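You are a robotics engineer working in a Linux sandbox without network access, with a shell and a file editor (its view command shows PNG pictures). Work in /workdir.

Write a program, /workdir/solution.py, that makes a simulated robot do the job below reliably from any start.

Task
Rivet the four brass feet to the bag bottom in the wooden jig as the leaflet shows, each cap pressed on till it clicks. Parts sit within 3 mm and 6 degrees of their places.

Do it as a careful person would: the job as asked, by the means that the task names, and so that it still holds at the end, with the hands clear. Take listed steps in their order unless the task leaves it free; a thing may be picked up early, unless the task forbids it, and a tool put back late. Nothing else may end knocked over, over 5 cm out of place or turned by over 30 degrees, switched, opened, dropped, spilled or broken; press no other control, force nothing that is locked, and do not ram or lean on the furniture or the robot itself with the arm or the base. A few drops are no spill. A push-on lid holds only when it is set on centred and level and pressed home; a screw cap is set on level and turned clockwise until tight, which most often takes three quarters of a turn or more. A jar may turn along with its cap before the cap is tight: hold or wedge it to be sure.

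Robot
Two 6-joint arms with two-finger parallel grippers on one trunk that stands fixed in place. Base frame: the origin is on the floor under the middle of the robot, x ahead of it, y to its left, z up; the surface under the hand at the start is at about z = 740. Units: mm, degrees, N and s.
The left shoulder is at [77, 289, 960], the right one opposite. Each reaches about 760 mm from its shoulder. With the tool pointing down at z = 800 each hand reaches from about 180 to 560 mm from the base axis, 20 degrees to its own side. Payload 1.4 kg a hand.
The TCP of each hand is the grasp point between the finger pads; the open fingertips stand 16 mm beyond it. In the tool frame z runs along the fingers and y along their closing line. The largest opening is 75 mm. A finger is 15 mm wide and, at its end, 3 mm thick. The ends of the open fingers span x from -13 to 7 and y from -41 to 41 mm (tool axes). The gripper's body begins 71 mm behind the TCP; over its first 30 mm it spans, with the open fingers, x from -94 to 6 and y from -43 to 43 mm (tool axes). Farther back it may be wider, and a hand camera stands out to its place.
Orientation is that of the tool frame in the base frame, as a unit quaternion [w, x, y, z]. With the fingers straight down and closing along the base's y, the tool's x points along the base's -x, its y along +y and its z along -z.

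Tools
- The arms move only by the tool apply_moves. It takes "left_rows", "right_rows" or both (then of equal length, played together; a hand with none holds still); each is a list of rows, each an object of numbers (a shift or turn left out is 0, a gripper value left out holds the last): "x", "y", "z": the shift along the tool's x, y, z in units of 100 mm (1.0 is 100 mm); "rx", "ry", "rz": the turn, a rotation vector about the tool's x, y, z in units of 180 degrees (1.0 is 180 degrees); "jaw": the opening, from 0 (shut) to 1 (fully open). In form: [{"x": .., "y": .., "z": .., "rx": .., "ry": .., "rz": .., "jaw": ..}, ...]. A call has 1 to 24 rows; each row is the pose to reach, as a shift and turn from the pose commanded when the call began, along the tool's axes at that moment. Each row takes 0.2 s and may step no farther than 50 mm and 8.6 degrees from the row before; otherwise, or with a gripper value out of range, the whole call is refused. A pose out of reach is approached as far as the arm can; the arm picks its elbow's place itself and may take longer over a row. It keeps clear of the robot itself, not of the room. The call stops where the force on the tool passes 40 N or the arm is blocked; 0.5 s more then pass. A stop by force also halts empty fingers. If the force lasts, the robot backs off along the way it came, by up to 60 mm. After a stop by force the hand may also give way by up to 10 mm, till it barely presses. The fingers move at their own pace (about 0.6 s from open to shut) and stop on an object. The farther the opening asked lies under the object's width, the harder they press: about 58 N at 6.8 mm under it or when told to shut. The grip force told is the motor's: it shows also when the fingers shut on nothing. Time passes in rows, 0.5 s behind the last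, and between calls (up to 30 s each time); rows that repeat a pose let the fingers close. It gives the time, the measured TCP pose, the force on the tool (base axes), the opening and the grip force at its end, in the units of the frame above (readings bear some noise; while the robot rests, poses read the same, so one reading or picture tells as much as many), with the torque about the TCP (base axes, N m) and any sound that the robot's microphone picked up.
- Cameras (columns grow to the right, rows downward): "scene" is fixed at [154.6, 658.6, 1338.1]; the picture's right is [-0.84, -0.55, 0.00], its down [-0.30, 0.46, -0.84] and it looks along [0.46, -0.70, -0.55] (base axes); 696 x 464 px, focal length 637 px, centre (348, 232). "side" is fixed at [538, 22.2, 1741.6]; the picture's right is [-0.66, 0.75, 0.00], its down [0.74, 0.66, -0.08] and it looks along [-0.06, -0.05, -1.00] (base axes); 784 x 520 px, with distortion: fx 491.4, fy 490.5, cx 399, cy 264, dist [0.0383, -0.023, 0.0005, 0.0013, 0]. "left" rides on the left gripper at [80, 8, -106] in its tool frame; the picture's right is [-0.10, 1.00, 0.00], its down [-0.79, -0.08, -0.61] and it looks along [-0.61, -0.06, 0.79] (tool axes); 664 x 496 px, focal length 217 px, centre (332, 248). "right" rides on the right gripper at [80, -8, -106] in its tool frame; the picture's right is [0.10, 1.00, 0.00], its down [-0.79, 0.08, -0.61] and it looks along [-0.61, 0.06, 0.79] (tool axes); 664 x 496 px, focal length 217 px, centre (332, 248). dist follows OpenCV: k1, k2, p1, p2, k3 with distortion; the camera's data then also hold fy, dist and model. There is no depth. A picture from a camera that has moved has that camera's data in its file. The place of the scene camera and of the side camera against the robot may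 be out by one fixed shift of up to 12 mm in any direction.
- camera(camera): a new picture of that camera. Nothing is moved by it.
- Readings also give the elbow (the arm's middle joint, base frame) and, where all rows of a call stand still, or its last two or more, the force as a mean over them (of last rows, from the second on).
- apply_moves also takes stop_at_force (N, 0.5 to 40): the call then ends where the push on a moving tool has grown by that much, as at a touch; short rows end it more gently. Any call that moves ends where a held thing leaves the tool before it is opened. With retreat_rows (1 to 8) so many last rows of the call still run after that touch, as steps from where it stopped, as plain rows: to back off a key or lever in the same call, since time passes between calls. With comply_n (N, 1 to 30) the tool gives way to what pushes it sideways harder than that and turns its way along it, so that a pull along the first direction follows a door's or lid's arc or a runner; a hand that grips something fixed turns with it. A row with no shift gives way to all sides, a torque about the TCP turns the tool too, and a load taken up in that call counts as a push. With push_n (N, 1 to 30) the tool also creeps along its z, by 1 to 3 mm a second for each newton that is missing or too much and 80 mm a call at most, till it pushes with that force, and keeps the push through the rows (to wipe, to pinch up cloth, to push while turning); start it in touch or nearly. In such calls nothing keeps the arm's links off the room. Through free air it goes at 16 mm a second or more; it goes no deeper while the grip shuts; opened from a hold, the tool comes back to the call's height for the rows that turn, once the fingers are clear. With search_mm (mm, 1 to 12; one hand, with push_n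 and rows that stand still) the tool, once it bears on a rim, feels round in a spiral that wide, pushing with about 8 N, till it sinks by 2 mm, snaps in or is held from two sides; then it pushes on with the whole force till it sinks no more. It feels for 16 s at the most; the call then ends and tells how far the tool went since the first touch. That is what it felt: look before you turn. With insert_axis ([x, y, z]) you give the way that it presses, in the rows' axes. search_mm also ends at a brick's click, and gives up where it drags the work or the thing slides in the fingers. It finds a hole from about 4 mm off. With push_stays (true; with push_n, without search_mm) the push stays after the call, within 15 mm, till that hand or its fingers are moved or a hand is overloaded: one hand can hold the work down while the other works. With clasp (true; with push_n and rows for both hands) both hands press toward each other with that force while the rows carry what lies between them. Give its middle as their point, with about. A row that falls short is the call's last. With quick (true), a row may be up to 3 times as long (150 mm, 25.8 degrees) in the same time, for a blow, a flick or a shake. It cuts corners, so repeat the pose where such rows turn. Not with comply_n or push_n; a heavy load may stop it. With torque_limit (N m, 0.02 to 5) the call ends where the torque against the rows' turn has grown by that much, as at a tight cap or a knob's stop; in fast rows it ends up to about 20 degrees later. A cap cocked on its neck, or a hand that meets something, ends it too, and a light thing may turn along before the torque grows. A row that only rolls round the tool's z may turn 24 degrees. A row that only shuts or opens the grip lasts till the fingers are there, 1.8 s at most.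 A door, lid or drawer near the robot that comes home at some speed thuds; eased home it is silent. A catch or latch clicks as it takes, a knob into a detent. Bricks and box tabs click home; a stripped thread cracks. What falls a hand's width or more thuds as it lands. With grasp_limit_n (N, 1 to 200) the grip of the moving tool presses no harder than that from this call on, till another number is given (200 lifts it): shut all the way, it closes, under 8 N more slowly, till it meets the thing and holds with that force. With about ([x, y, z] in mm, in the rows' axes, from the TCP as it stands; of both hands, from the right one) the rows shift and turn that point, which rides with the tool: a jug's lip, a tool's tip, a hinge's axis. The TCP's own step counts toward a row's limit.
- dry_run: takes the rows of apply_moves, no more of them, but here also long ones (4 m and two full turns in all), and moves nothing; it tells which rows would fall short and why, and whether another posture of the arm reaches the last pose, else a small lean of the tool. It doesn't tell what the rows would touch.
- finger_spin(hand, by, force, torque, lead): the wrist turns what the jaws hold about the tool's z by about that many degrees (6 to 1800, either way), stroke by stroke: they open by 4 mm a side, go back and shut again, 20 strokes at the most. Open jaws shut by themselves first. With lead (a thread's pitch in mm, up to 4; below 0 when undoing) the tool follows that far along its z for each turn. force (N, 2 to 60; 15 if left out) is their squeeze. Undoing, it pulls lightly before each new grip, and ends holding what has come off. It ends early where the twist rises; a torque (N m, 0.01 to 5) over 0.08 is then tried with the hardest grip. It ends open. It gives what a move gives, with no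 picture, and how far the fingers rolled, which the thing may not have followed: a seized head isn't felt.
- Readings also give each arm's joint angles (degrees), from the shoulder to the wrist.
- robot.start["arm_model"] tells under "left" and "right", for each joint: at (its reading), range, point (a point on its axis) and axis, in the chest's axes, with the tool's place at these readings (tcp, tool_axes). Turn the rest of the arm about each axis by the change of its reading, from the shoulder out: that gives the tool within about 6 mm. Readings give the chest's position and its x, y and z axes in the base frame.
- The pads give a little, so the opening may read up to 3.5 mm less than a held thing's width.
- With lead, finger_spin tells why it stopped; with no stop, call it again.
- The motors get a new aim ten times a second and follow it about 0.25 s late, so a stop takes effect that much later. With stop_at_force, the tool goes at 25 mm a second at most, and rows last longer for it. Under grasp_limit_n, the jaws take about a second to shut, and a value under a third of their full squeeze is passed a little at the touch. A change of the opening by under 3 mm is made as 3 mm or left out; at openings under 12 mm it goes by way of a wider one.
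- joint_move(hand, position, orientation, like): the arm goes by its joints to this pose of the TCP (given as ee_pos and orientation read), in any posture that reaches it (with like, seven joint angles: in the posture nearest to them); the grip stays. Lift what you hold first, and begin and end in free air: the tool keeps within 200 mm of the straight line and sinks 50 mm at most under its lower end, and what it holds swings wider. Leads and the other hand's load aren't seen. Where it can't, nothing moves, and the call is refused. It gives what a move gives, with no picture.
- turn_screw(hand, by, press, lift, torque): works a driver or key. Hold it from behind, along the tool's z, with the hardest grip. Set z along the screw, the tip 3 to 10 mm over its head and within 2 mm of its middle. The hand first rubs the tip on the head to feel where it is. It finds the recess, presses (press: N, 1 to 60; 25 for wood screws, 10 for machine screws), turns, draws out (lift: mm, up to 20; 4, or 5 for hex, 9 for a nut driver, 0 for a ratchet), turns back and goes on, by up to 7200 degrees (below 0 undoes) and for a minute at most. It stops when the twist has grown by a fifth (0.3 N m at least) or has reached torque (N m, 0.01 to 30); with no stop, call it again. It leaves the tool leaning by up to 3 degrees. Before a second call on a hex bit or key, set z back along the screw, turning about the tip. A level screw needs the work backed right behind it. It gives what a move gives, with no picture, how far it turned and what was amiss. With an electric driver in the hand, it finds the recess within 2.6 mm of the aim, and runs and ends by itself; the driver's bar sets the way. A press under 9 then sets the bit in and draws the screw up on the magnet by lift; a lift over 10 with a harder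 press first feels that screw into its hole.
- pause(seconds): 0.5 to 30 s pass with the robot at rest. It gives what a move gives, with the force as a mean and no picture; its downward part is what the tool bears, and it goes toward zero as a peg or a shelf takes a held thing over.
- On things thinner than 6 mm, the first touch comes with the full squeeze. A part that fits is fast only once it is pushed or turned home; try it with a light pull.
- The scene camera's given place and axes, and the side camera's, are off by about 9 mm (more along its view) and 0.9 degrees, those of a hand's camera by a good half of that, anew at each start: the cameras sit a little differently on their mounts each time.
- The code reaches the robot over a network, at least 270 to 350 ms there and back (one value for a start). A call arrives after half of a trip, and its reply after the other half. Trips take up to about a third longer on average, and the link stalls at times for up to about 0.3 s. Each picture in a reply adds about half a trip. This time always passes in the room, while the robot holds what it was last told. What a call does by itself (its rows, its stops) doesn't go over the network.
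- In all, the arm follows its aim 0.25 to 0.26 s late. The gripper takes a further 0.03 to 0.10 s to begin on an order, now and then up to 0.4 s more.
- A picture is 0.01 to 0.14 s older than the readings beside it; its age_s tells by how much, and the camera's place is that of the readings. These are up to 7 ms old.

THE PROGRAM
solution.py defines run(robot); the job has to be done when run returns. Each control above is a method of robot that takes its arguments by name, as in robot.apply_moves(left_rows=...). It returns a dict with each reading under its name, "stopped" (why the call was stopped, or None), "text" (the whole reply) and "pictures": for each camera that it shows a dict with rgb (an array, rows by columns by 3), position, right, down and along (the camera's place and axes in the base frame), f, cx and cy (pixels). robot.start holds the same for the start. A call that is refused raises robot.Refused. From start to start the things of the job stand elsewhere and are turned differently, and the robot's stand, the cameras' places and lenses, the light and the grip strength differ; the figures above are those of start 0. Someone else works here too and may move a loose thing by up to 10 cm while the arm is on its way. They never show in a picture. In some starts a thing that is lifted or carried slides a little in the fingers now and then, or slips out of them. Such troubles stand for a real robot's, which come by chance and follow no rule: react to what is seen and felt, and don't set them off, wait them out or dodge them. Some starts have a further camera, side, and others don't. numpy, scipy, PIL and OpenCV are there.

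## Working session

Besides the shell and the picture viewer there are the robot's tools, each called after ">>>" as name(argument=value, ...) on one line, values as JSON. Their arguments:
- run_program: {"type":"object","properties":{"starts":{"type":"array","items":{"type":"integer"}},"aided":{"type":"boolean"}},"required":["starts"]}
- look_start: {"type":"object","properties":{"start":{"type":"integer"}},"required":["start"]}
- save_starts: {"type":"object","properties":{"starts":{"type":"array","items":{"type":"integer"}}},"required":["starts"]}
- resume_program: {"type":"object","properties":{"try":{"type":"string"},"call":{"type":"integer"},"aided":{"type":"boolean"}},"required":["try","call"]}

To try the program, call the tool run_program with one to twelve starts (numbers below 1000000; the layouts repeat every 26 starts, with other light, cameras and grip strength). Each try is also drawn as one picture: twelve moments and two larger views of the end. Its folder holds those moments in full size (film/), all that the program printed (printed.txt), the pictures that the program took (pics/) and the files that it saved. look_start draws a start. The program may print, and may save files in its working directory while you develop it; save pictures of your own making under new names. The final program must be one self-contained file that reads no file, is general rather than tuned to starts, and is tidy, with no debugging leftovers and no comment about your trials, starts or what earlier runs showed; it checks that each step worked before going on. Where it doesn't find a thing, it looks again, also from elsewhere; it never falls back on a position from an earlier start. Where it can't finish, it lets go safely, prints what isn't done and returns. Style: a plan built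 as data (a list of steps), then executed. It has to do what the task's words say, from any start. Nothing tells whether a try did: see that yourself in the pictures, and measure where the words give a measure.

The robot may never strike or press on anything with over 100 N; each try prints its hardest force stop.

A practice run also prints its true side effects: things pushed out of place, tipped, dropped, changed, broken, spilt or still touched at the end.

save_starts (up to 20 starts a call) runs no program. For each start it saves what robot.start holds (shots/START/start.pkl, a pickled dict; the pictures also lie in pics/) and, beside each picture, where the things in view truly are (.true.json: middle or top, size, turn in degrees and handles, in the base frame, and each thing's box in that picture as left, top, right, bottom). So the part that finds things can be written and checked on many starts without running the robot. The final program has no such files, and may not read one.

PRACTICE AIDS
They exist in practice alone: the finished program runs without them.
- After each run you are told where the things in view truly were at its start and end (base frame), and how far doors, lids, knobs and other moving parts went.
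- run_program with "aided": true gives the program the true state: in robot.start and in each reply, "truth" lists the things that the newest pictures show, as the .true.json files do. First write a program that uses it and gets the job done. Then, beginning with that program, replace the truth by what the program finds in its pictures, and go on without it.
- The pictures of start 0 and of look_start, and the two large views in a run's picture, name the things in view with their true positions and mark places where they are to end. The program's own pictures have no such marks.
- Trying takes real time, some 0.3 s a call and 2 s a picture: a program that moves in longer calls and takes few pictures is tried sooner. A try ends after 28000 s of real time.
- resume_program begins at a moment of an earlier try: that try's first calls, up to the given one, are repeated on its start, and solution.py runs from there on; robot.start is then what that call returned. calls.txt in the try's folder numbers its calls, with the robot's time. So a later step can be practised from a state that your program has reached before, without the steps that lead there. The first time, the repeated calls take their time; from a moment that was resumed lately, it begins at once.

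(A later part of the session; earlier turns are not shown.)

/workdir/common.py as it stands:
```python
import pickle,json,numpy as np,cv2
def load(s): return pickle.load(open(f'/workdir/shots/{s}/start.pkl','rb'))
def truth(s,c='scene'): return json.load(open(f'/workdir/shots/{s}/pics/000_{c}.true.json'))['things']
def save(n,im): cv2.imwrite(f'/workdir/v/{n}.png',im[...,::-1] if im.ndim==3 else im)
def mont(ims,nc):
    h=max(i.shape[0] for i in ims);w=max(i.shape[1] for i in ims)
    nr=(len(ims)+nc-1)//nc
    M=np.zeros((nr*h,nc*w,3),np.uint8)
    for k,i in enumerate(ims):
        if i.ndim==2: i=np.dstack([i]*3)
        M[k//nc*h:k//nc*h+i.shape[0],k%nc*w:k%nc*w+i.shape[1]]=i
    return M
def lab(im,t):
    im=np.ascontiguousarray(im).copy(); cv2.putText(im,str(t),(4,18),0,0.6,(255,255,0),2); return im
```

View /workdir/v/a.png

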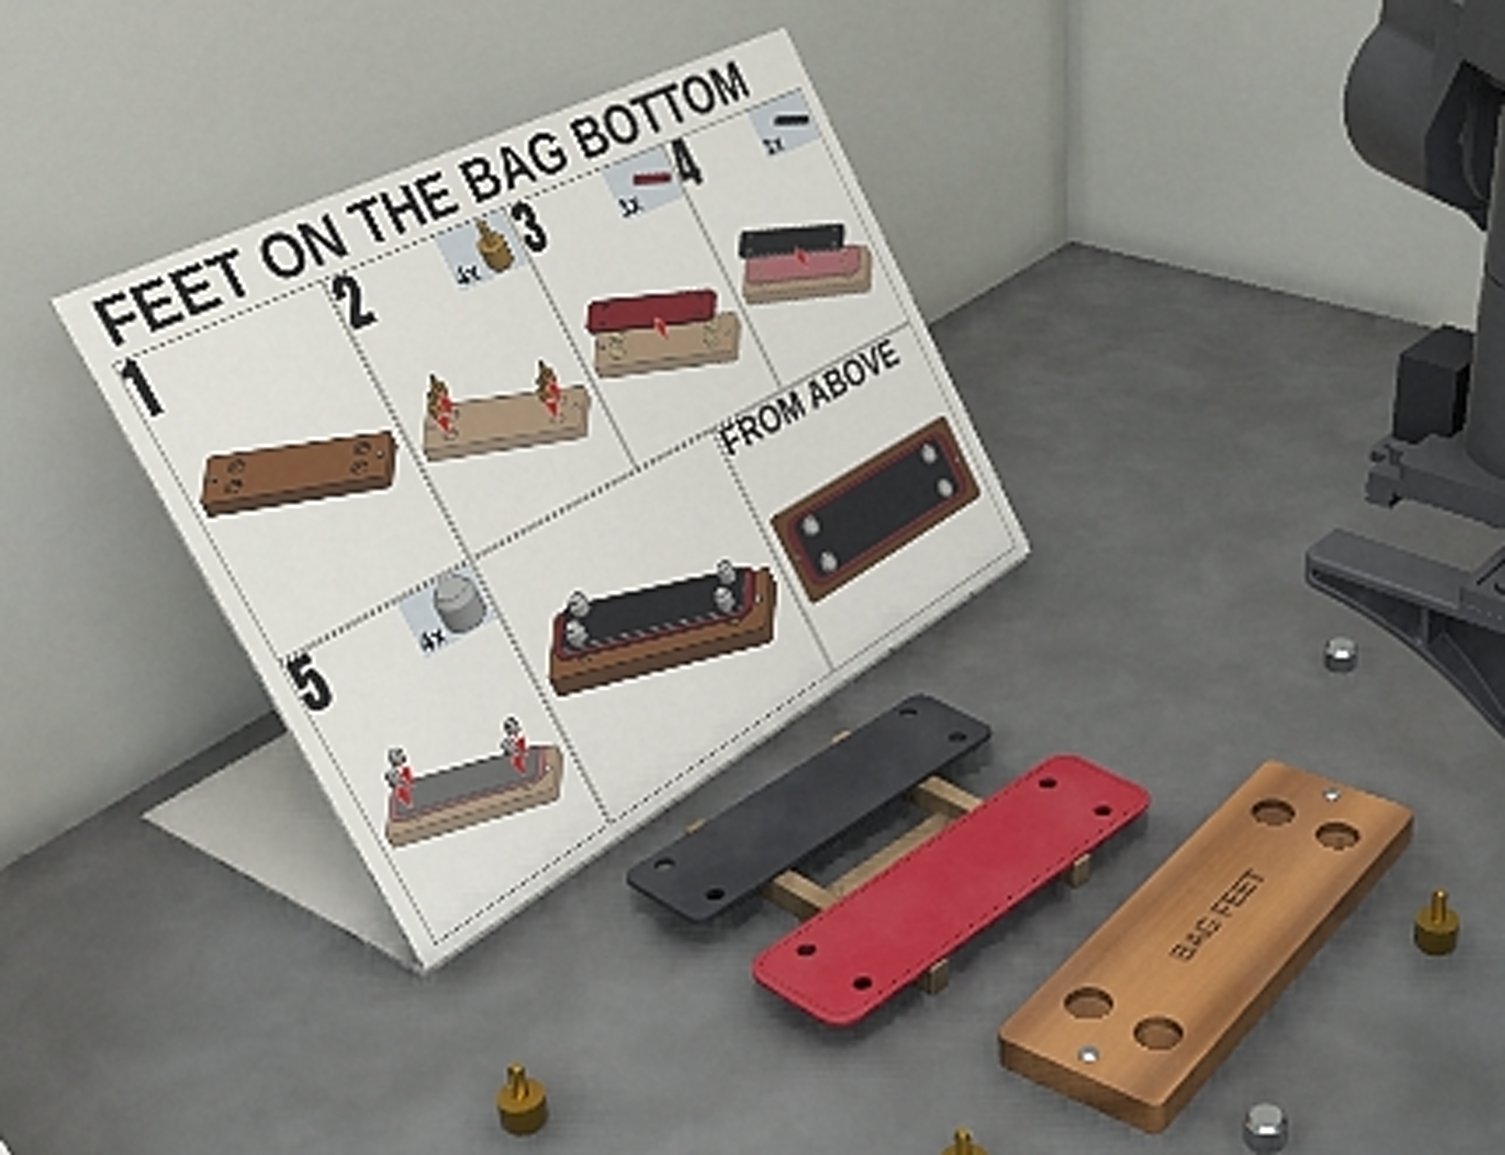

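View /workdir/v/m0.png

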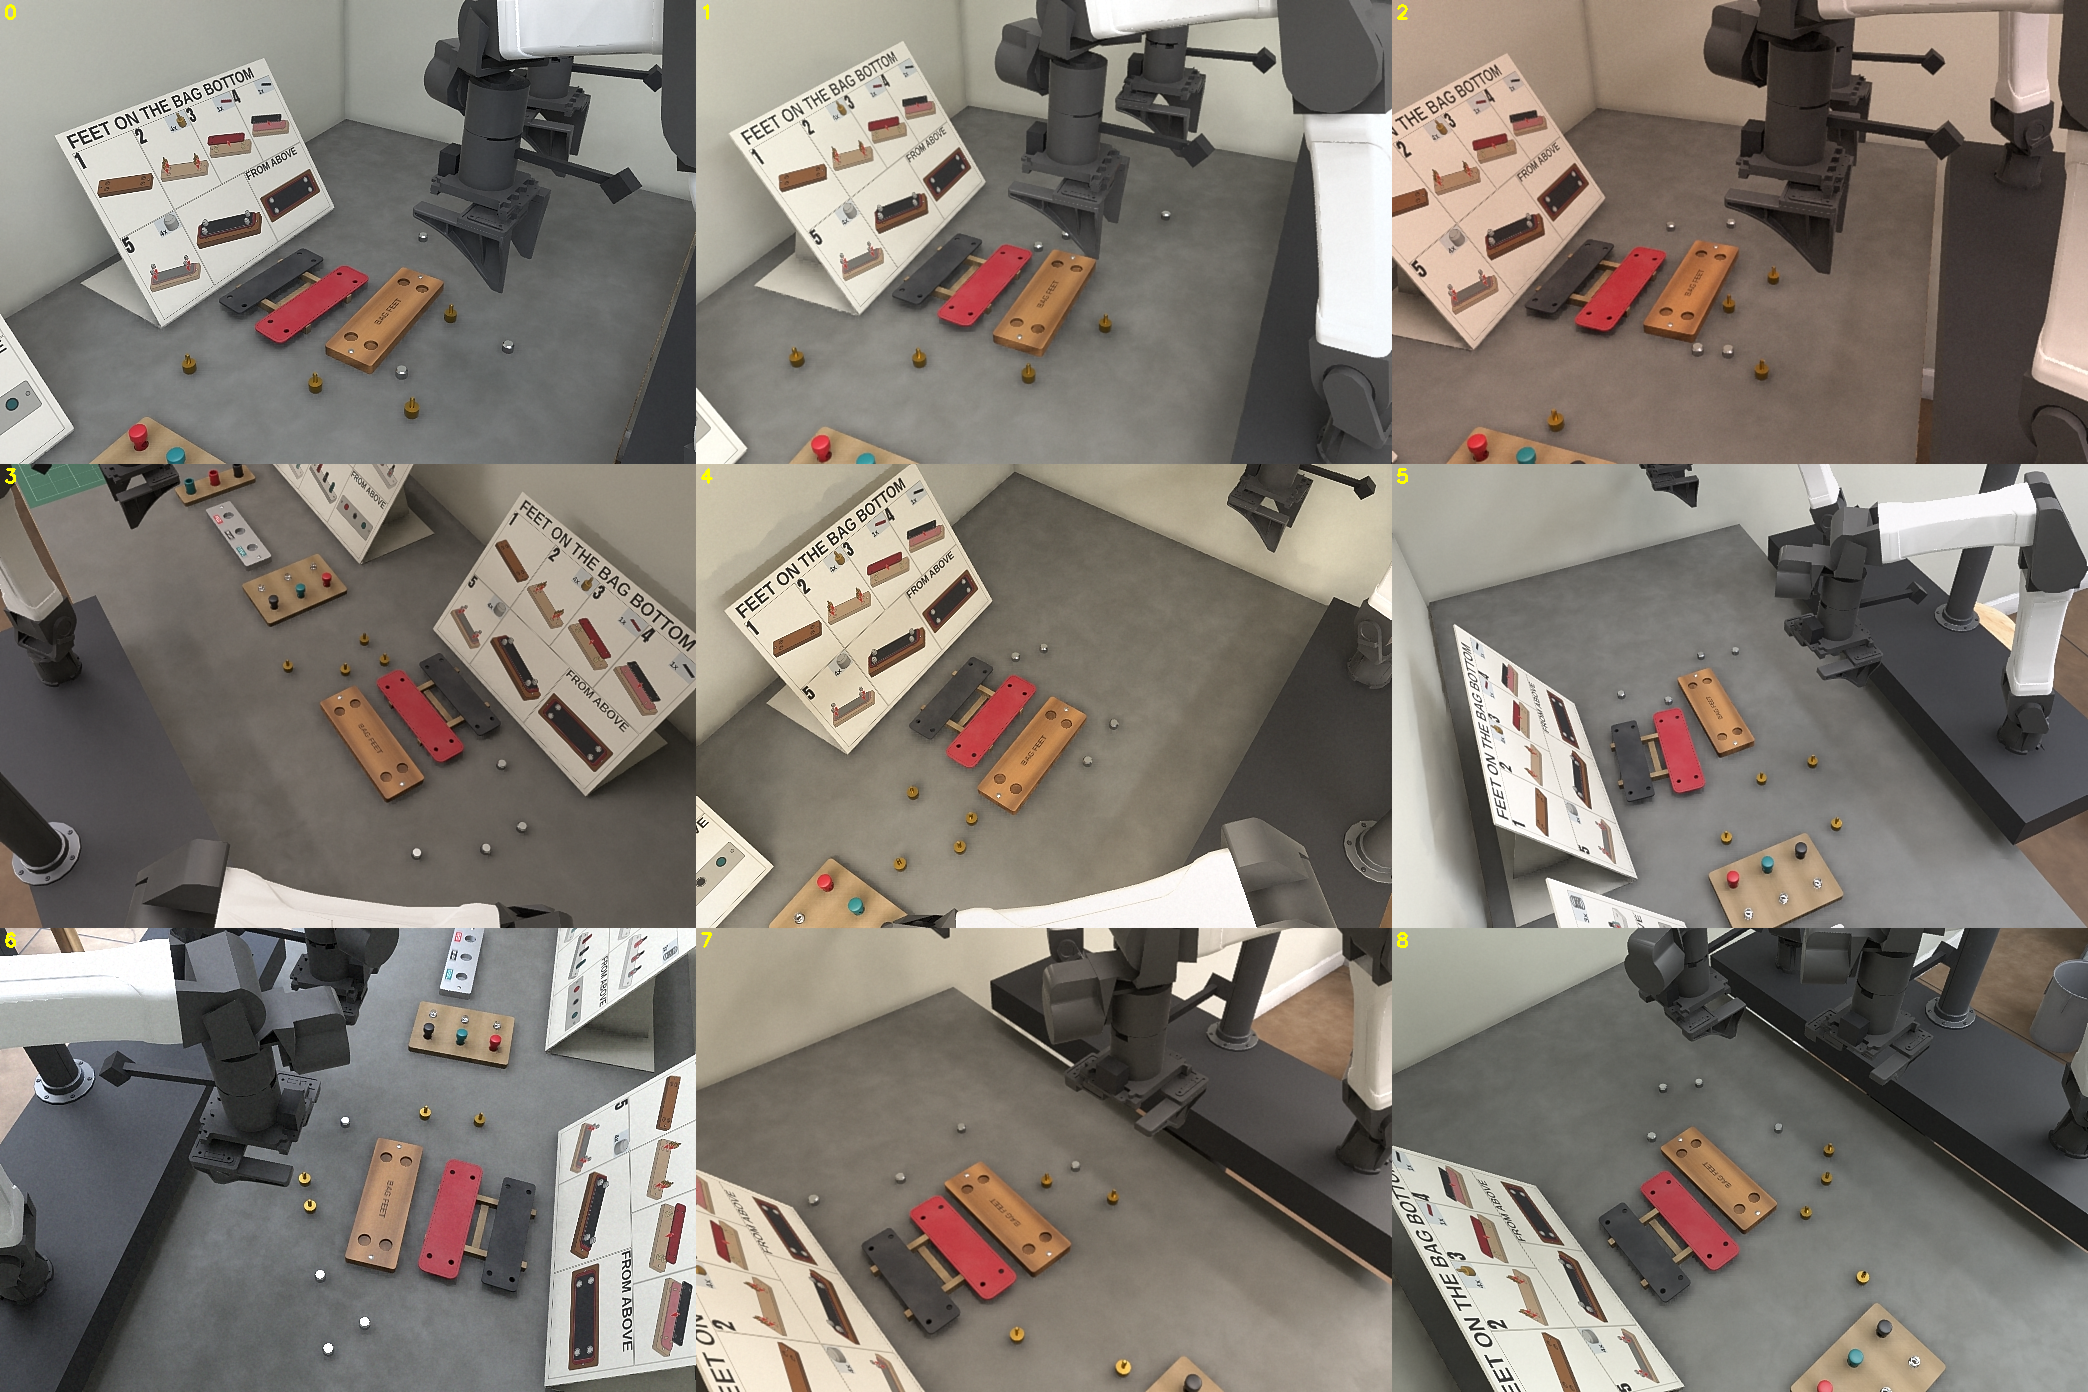

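View /workdir/v/m1.png

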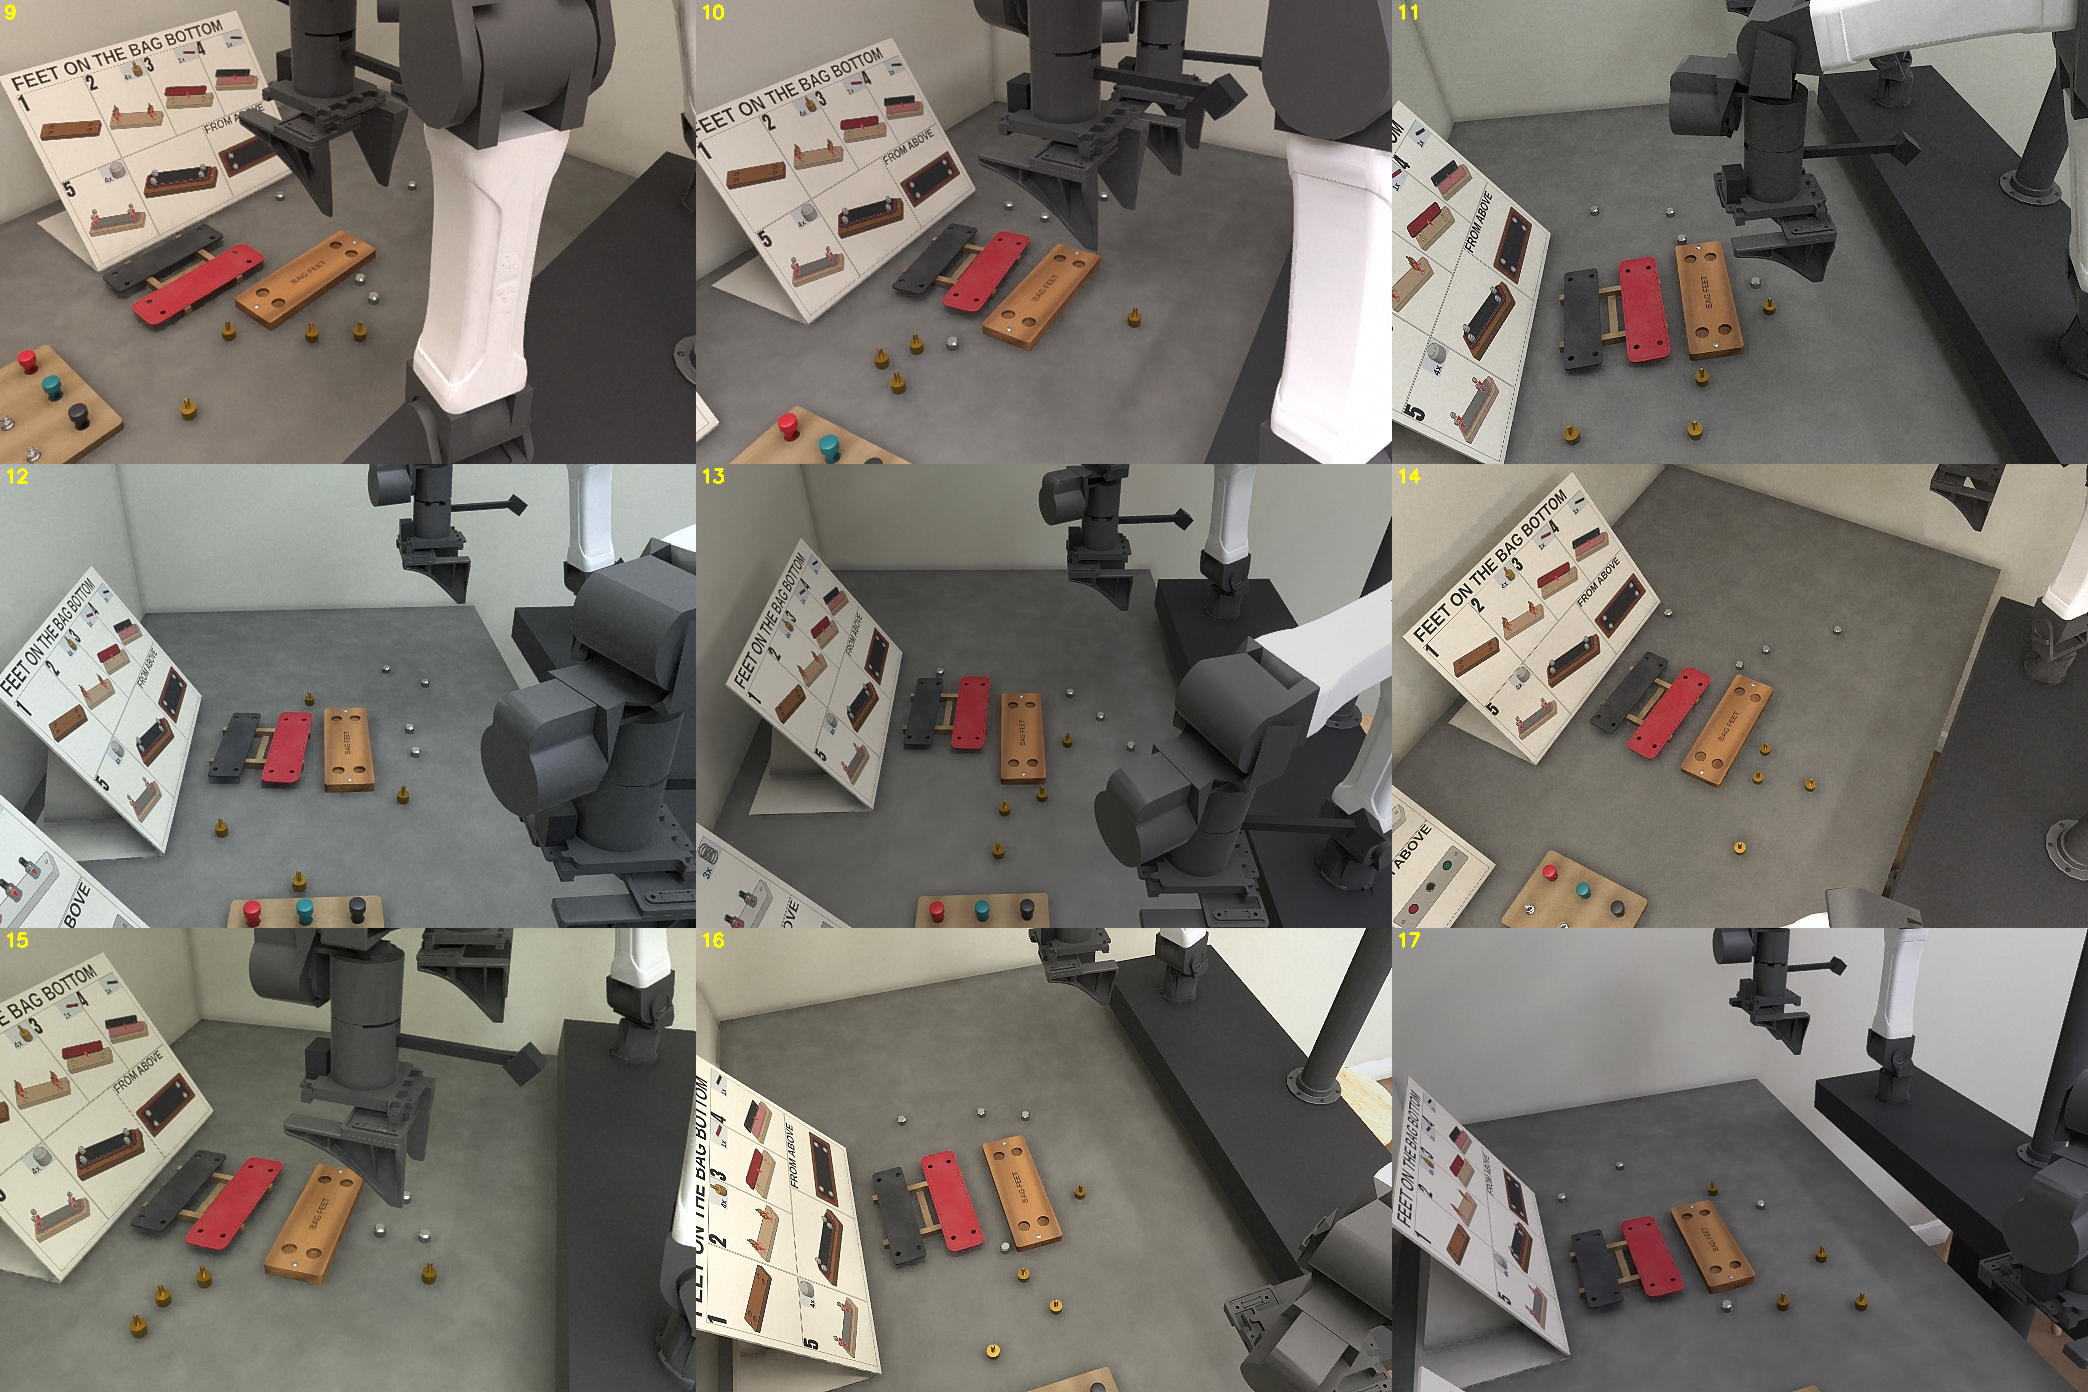

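View /workdir/v/m2.png

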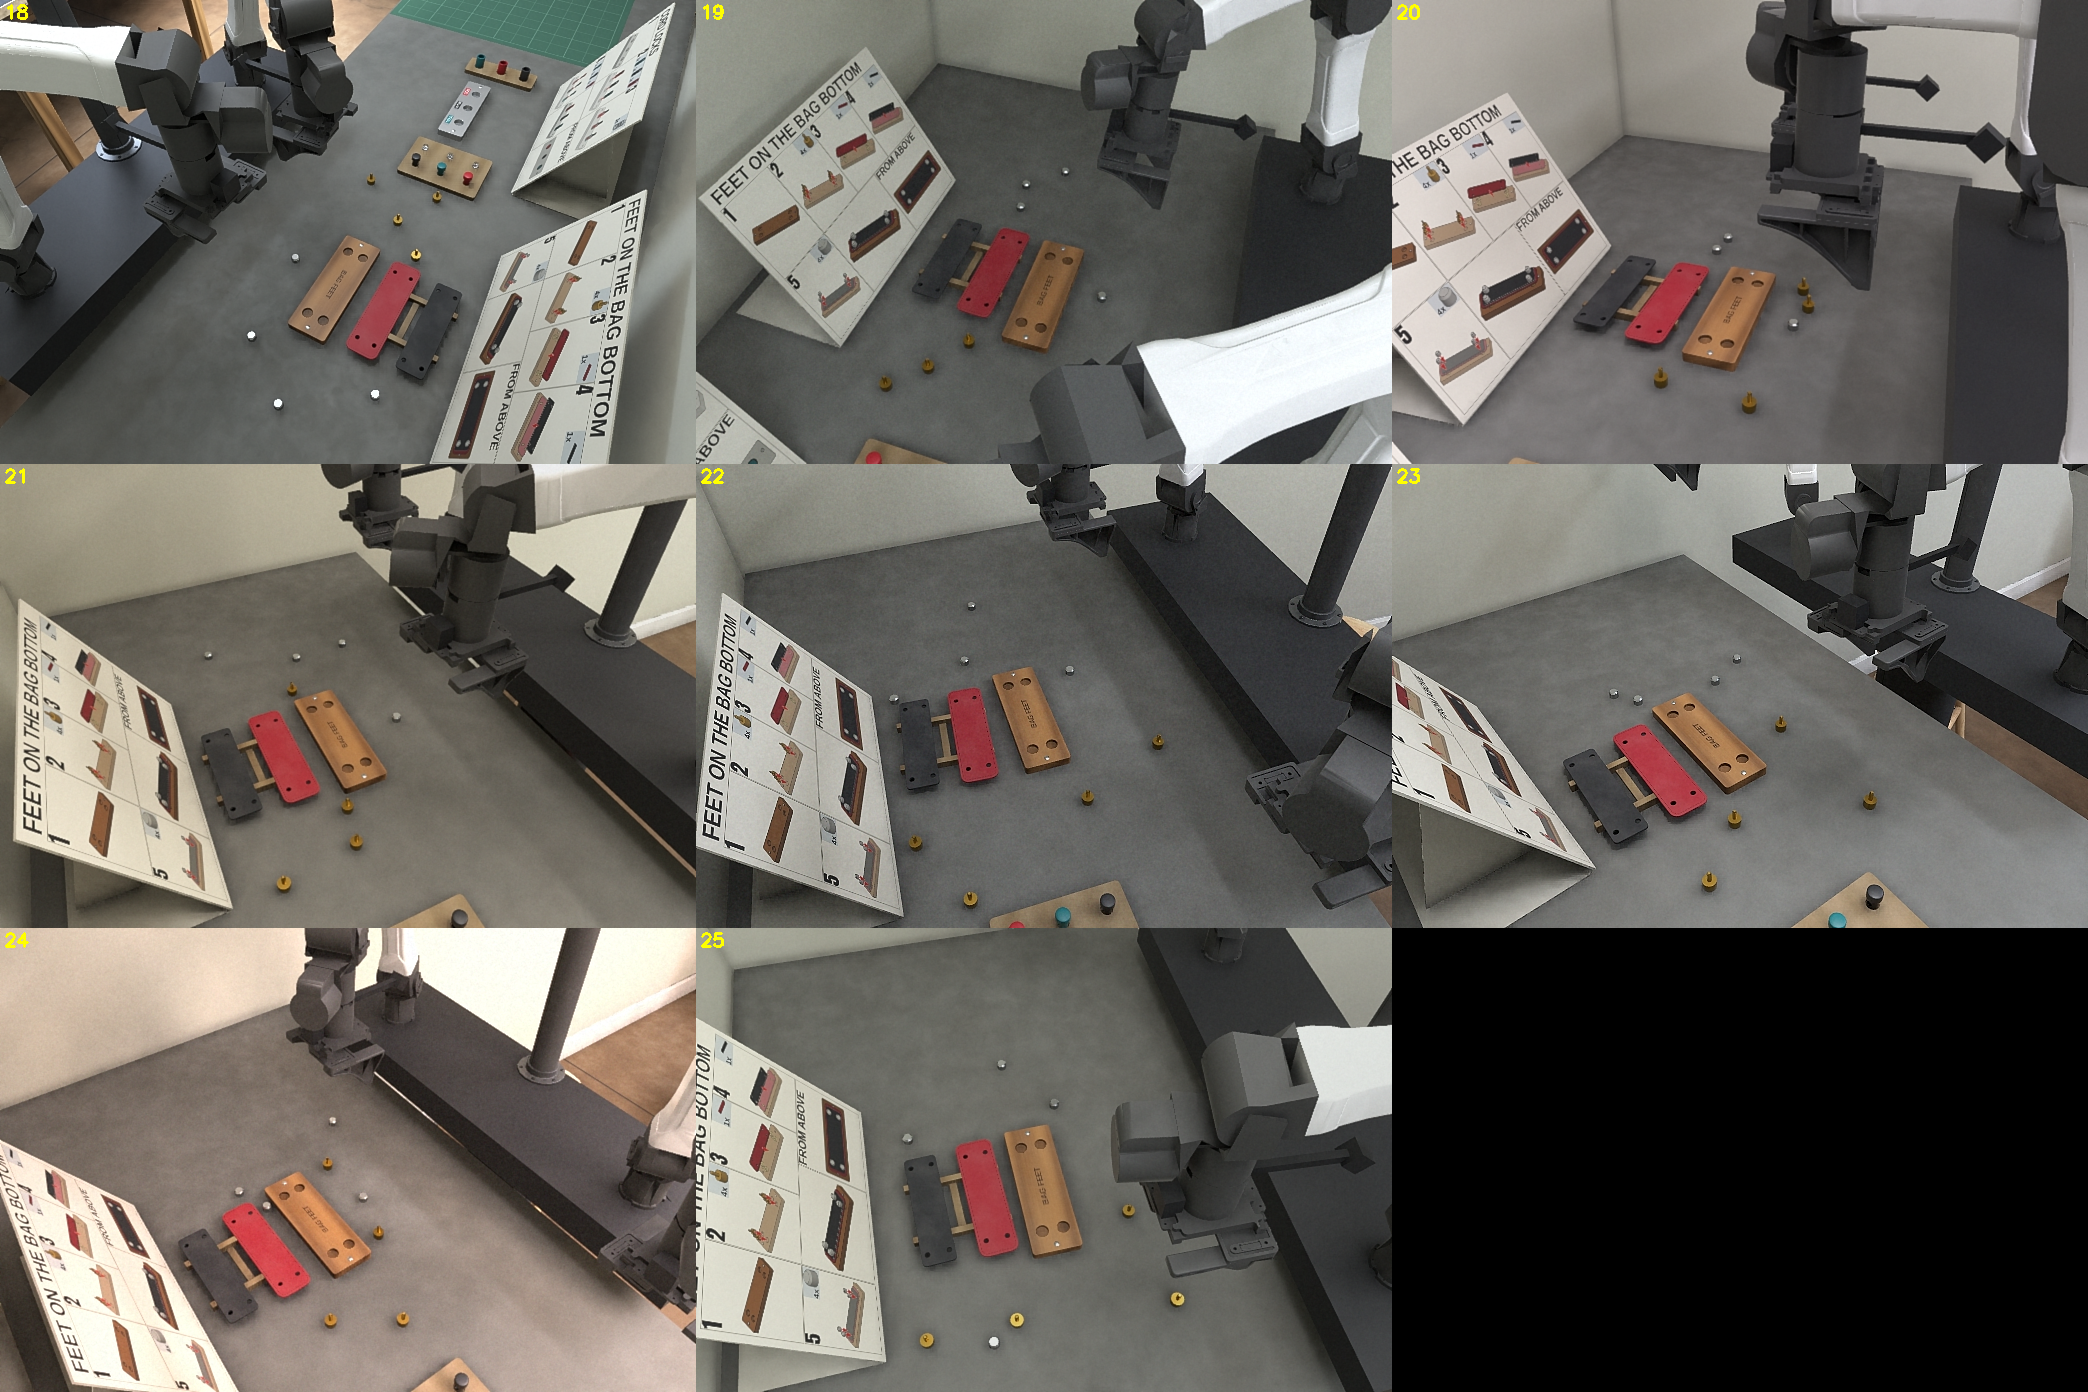

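```bash
cd /workdir; python3 -c "
from common import *
for i in range(26):
  T={}
  for c in ['scene','side','left','right']:
    for t in truth(i,c):
      T[(t['name'],tuple(t['centre']))]=t
  d={}
  for (n,c),t in T.items(): d.setdefault(n,[]).append(t)
  f=lambda n:' '.join('(%d,%d)'%tuple(t['centre'][:2]) for t in d.get(n,[]))
  r=d['red bottom panel'][0]; b=d['bottom stiffener'][0]
  print(i,'red',r['centre'],r['yaw'],r['size'],'blk',b['centre'],b['yaw'],b['size'],'\n    feet',f('brass bag foot'),'caps',f('rivet cap'), d['brass bag foot'][0]['size'],d['rivet cap'][0]['size'],[n for n in d if 'bag' not in n and 'rivet' not in n and 'bottom' not in n and 'lock' not in n])
"
```

```text
0 red [615.0, 68.0, 755.0] -97.0 [200.0, 58.0, 3.0] blk [701.0, 57.0, 756.0] -97.0 [184.0, 50.0, 4.0] 
    feet (396,170) (680,262) (433,-18) (519,200) caps (339,-3) (567,-191) (503,-270) (439,118) [18.0, 18.0, 29.0] [16.0, 16.0, 12.0] ['panel rest']
1 red [556.0, 90.0, 755.0] -93.0 [200.0, 58.0, 3.0] blk [643.0, 85.0, 756.0] -93.0 [184.0, 50.0, 4.0] 
    feet (423,233) (566,265) (363,104) (716,328) caps (529,-39) (499,-91) (543,-184) (358,-218) [18.0, 18.0, 29.0] [16.0, 16.0, 12.0] ['panel rest']
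2 red [609.0, 17.0, 755.0] -92.0 [200.0, 58.0, 3.0] blk [696.0, 14.0, 756.0] -92.0 [184.0, 50.0, 4.0] 
    feet (402,-76) (369,122) (447,9) (577,270) caps (462,105) (512,-211) (422,96) (609,-171) [18.0, 18.0, 29.0] [16.0, 16.0, 12.0] ['panel rest']
3 red [560.0, -20.0, 755.0] -90.0 [200.0, 58.0, 3.0] blk [647.0, -20.0, 756.0] -90.0 [184.0, 50.0, 4.0] 
    feet (501,132) (569,175) (414,193) (576,114) caps (415,-226) (511,-275) (626,-171) (583,-275) [18.0, 18.0, 29.0] [16.0, 16.0, 12.0] []
4 red [554.0, 69.0, 755.0] -89.0 [200.0, 58.0, 3.0] blk [641.0, 71.0, 756.0] -89.0 [184.0, 50.0, 4.0] 
    feet (473,235) (516,353) (459,282) (578,252) caps (605,-72) (377,43) (378,-46) (574,-119) [18.0, 18.0, 29.0] [16.0, 16.0, 12.0] []
5 red [562.0, -4.0, 755.0] -98.0 [200.0, 58.0, 3.0] blk [648.0, -16.0, 756.0] -98.0 [184.0, 50.0, 4.0] 
    feet (348,127) (376,261) (556,206) (449,122) caps (349,-213) (615,-192) (533,-135) (423,-231) [18.0, 18.0, 29.0] [16.0, 16.0, 12.0] []
6 red [561.0, -23.0, 755.0] -94.0 [200.0, 58.0, 3.0] blk [648.0, -29.0, 756.0] -94.0 [184.0, 50.0, 4.0] 
    feet (350,-58) (488,162) (329,-13) (578,170) caps (361,113) (473,-213) (395,-161) (434,-260) [18.0, 18.0, 29.0] [16.0, 16.0, 12.0] []
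7 red [545.0, -16.0, 755.0] -91.0 [200.0, 58.0, 3.0] blk [632.0, -17.0, 756.0] -91.0 [184.0, 50.0, 4.0] 
    feet (500,265) (311,65) (367,-29) (572,145) caps (540,-192) (667,-240) (396,-224) (306,-25) [18.0, 18.0, 29.0] [16.0, 16.0, 12.0] ['panel rest']
8 red [548.0, -38.0, 755.0] -92.0 [200.0, 58.0, 3.0] blk [635.0, -40.0, 756.0] -92.0 [184.0, 50.0, 4.0] 
    feet (279,20) (326,57) (399,80) (416,215) caps (307,-78) (402,-297) (343,-261) (490,-216) [18.0, 18.0, 29.0] [16.0, 16.0, 12.0] ['panel rest']
9 red [559.0, 197.0, 755.0] -90.0 [200.0, 58.0, 3.0] blk [646.0, 197.0, 756.0] -90.0 [184.0, 50.0, 4.0] 
    feet (327,119) (391,345) (455,233) (372,163) caps (506,-228) (402,33) (655,-44) (361,51) [18.0, 18.0, 29.0] [16.0, 16.0, 12.0] ['panel rest']
10 red [557.0, -22.0, 755.0] -82.0 [200.0, 58.0, 3.0] blk [643.0, -10.0, 756.0] -82.0 [184.0, 50.0, 4.0] 
    feet (551,157) (529,221) (326,-24) (574,199) caps (516,129) (636,-207) (561,-202) (502,-315) [18.0, 18.0, 29.0] [16.0, 16.0, 12.0] ['panel rest']
11 red [555.0, 39.0, 755.0] -87.0 [200.0, 58.0, 3.0] blk [642.0, 44.0, 756.0] -87.0 [184.0, 50.0, 4.0] 
    feet (502,248) (485,175) (372,71) (649,228) caps (629,-209) (484,-105) (497,-181) (382,15) [18.0, 18.0, 29.0] [16.0, 16.0, 12.0] ['panel rest']
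12 red [606.0, -120.0, 755.0] -96.0 [200.0, 58.0, 3.0] blk [692.0, -128.0, 756.0] -96.0 [184.0, 50.0, 4.0] 
    feet (575,-273) (579,176) (689,74) (432,15) caps (399,-101) (421,-394) (401,-171) (351,-332) [18.0, 18.0, 29.0] [16.0, 16.0, 12.0] []
13 red [553.0, -132.0, 755.0] -92.0 [200.0, 58.0, 3.0] blk [639.0, -135.0, 756.0] -92.0 [184.0, 50.0, 4.0] 
    feet (380,-52) (491,99) (500,179) (431,72) caps (268,-41) (365,-190) (622,-260) (313,-121) [18.0, 18.0, 29.0] [16.0, 16.0, 12.0] ['panel rest']
14 red [618.0, -2.0, 755.0] -93.0 [200.0, 58.0, 3.0] blk [705.0, -7.0, 756.0] -93.0 [184.0, 50.0, 4.0] 
    feet (422,46) (338,19) (434,-9) (394,170) caps (556,-155) (742,-208) (527,-211) (422,-319) [18.0, 18.0, 29.0] [16.0, 16.0, 12.0] []
15 red [578.0, 79.0, 755.0] -93.0 [200.0, 58.0, 3.0] blk [665.0, 75.0, 756.0] -93.0 [184.0, 50.0, 4.0] 
    feet (595,310) (302,149) (559,224) (592,263) caps (358,4) (319,77) (445,-246) (377,81) [18.0, 18.0, 29.0] [16.0, 16.0, 12.0] []
16 red [574.0, -32.0, 755.0] -87.0 [200.0, 58.0, 3.0] blk [661.0, -28.0, 756.0] -87.0 [184.0, 50.0, 4.0] 
    feet (500,135) (367,16) (470,199) (574,237) caps (478,-212) (513,79) (621,-236) (403,-180) [18.0, 18.0, 29.0] [16.0, 16.0, 12.0] []
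17 red [610.0, -120.0, 755.0] -90.0 [200.0, 58.0, 3.0] blk [697.0, -120.0, 756.0] -90.0 [184.0, 50.0, 4.0] 
    feet (454,-267) (355,-22) (457,54) (351,95) caps (388,-194) (597,-421) (719,-347) (534,27) [18.0, 18.0, 29.0] [16.0, 16.0, 12.0] []
18 red [560.0, -20.0, 755.0] -90.0 [200.0, 58.0, 3.0] blk [647.0, -20.0, 756.0] -90.0 [184.0, 50.0, 4.0] 
    feet (494,174) (540,270) (395,250) (562,112) caps (614,-166) (380,-176) (486,-253) (359,-2) [18.0, 18.0, 29.0] [16.0, 16.0, 12.0] ['panel rest']
19 red [555.0, -34.0, 755.0] -92.0 [200.0, 58.0, 3.0] blk [642.0, -37.0, 756.0] -92.0 [184.0, 50.0, 4.0] 
    feet (542,111) (301,141) (628,220) (582,173) caps (569,-207) (581,-271) (369,-44) (519,-335) [18.0, 18.0, 29.0] [16.0, 16.0, 12.0] ['panel rest']
20 red [557.0, -116.0, 755.0] -90.0 [200.0, 58.0, 3.0] blk [644.0, -116.0, 756.0] -90.0 [184.0, 50.0, 4.0] 
    feet (505,39) (358,-171) (386,47) (375,-213) caps (301,-264) (370,-124) (543,-286) (537,-329) [18.0, 18.0, 29.0] [16.0, 16.0, 12.0] ['panel rest']
21 red [560.0, -70.0, 755.0] -90.0 [200.0, 58.0, 3.0] blk [647.0, -70.0, 756.0] -90.0 [184.0, 50.0, 4.0] 
    feet (521,127) (635,143) (487,-214) (506,67) caps (338,-313) (443,-308) (343,-72) (603,-390) [18.0, 18.0, 29.0] [16.0, 16.0, 12.0] ['panel rest']
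22 red [561.0, -11.0, 755.0] -94.0 [200.0, 58.0, 3.0] blk [648.0, -18.0, 756.0] -94.0 [184.0, 50.0, 4.0] 
    feet (423,167) (682,163) (626,270) (278,102) caps (535,-193) (357,-107) (486,-351) (673,-136) [18.0, 18.0, 29.0] [16.0, 16.0, 12.0] []
23 red [606.0, -6.0, 755.0] -91.0 [200.0, 58.0, 3.0] blk [693.0, -7.0, 756.0] -91.0 [184.0, 50.0, 4.0] 
    feet (396,224) (568,139) (649,198) (395,26) caps (575,-215) (410,-141) (550,-174) (339,-173) [18.0, 18.0, 29.0] [16.0, 16.0, 12.0] []
24 red [560.0, -20.0, 755.0] -90.0 [200.0, 58.0, 3.0] blk [647.0, -20.0, 756.0] -90.0 [184.0, 50.0, 4.0] 
    feet (457,211) (367,-118) (388,63) (546,150) caps (291,-212) (511,-98) (533,-157) (359,-18) [18.0, 18.0, 29.0] [16.0, 16.0, 12.0] ['panel rest']
25 red [547.0, 26.0, 755.0] -88.0 [200.0, 58.0, 3.0] blk [634.0, 30.0, 756.0] -88.0 [184.0, 50.0, 4.0] 
    feet (665,226) (540,226) (314,248) (340,100) caps (402,-125) (472,-228) (577,248) (652,-109) [18.0, 18.0, 29.0] [16.0, 16.0, 12.0] []
```

```bash
cd /workdir; python3 -c "
from common import *
np.set_printoptions(precision=2,suppress=True,linewidth=200)
for i in range(0,26,4):
  s=load(i)
  for h in ['left','right']:
    m=s['arm_model'][h];P=np.array(m['point']);A=np.array(m['axis']);R=np.array(m['tool_axes']);t=np.array(m['tcp'])
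    # intersection J5/J6
    w5=P[6]+A[6]*np.dot(P[5]-P[6],A[6])
    u=P[3]-P[1];f=P[4]-P[3];d=w5-P[4]
    ang=lambda v:np.degrees(np.arctan2(np.hypot(v[0],v[1]),v[2]))
    az=np.degrees(np.arctan2(P[1][1]-P[0][1],P[4][0]-P[0][0])) 
    az=np.degrees(np.arctan2(P[4][1]-P[0][1],P[4][0]-P[0][0])) 
    q=m['at']
    print(i,h,np.array([np.hypot(*(P[1]-P[0])[:2]),np.linalg.norm(u),np.linalg.norm(f),np.linalg.norm(d)]),R@(t-w5),'az',round(az,2),q[0],round(ang(u)-q[1],2),round(ang(f)-q[1]-q[3],2),round(ang(d)-q[1]-q[3]-q[4],2), q[5],q[6])
    c=s['pictures'][h]
    print('      cam',R@(c['position']-np.array(s[h+'_ee_pos'])),np.round(R@c['right'],4).tolist(),np.round(R@c['along'],4).tolist())
"
python3 -c "
from common import *
ims=[]
for i,b in [(10,(270,20,560,260)),(15,(270,60,560,300)),(2,(300,50,590,290)),(9,(220,0,510,240))]:
  ims.append(cv2.resize((255*(load(i)['pictures']['scene']['rgb'][b[1]:b[3],b[0]:b[2]]/255.)**0.6).astype(np.uint8),None,fx=2.6,fy=2.6,interpolation=cv2.INTER_CUBIC))
save('a',mont(ims,2))
"
```

```text
0 left [ 20.   264.01 252.21  74.08] [ 43.96   0.03 166.23] az -33.23 33.22 0.0 -13.76 -0.07 90.25 33.41
      cam [  80.06    8.37 -105.63] [-0.0976, 0.9952, -0.0015] [-0.6101, -0.0585, 0.7903]
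0 right [ 19.99 264.01 252.23  73.98] [ 44.02   0.02 166.28] az 18.89 18.88 0.01 -13.76 -0.12 89.84 18.95
      cam [  78.84   -7.54 -106.01] [0.0973, 0.9953, -0.0012] [-0.6097, 0.0607, 0.7902]
4 left [ 20.03 264.   252.21  74.  ] [ 44.03   0.05 166.27] az 42.43 -42.43 -0.0 -13.75 -0.01 90.58 -42.32
      cam [  78.93    7.28 -105.91] [-0.0974, 0.9953, 0.0006] [-0.6089, -0.0601, 0.791]
4 right [ 20.01 263.96 252.28  74.02] [ 44.04   0.05 166.21] az -23.98 -23.98 -0.01 -13.77 -0.02 90.76 -23.87
      cam [  80.27   -8.47 -105.98] [0.0976, 0.9952, 0.0005] [-0.6089, 0.0593, 0.7911]
8 left [ 20.01 263.99 252.22  73.97] [ 43.99   0.05 166.31] az -43.83 43.82 0.01 -13.76 -0.38 90.26 43.79
      cam [  80.43    8.33 -105.71] [-0.0982, 0.9952, -0.0005] [-0.6091, -0.0597, 0.7908]
8 right [ 20.02 263.98 252.24  73.94] [ 43.98  -0.01 166.31] az 19.2 19.19 -0.0 -13.76 0.02 89.68 19.18
      cam [  78.7    -7.3  -105.87] [0.0968, 0.9954, -0.0006] [-0.6091, 0.0597, 0.7909]
12 left [ 19.96 263.99 252.22  74.03] [ 44.02  -0.02 166.32] az 22.23 -22.25 0.01 -13.76 -0.19 90.54 -22.35
      cam [  79.06    7.21 -105.94] [-0.0985, 0.9951, -0.0004] [-0.6089, -0.0599, 0.7909]
12 right [ 19.98 263.99 252.25  73.97] [ 43.99  -0.01 166.3 ] az 13.84 13.82 0.0 -13.76 -0.04 89.73 13.89
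      cam [  80.02   -7.97 -105.9 ] [0.0965, 0.9953, -0.0005] [-0.6088, 0.0595, 0.791]
16 left [ 20.03 264.01 252.23  73.97] [ 44.05   0.02 166.33] az 30.37 -30.37 -0.01 -13.75 -0.05 90.64 -30.63
      cam [  79.09    8.65 -105.97] [-0.098, 0.9952, 0.0005] [-0.6093, -0.0603, 0.7907]
16 right [ 20.04 263.95 252.22  73.99] [ 44.     0.01 166.31] az 26.02 26.01 -0.0 -13.78 -0.05 89.72 26.05
      cam [  78.94   -8.29 -106.26] [0.0971, 0.9954, 0.0007] [-0.6093, 0.059, 0.7908]
20 left [ 19.95 264.01 252.21  73.98] [ 44.    -0.02 166.32] az -43.33 43.32 0.01 -13.76 -0.04 89.68 43.26
      cam [  80.65    8.02 -105.66] [-0.0973, 0.9952, -0.0008] [-0.6092, -0.0589, 0.7909]
20 right [ 20.03 263.97 252.26  74.02] [ 44.07  -0.01 166.23] az 14.5 14.51 -0.0 -13.76 -0.49 89.72 14.57
      cam [  78.99   -7.1  -105.69] [0.0977, 0.9952, -0.0007] [-0.6091, 0.0604, 0.7907]
24 left [ 19.95 263.97 252.22  74.  ] [ 44.01  -0.04 166.3 ] az 30.57 -30.57 0.01 -13.77 -0.03 90.48 -30.44
      cam [  79.43    8.75 -105.79] [-0.0982, 0.9951, -0.0005] [-0.6108, -0.0599, 0.7894]
24 right [ 20.01 264.02 252.19  74.  ] [ 44.07   0.   166.31] az 31.44 31.43 0.0 -13.75 -0.08 89.72 31.38
      cam [  78.87   -8.19 -106.04] [0.0972, 0.9952, 0.0001] [-0.6106, 0.0596, 0.7896]
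```

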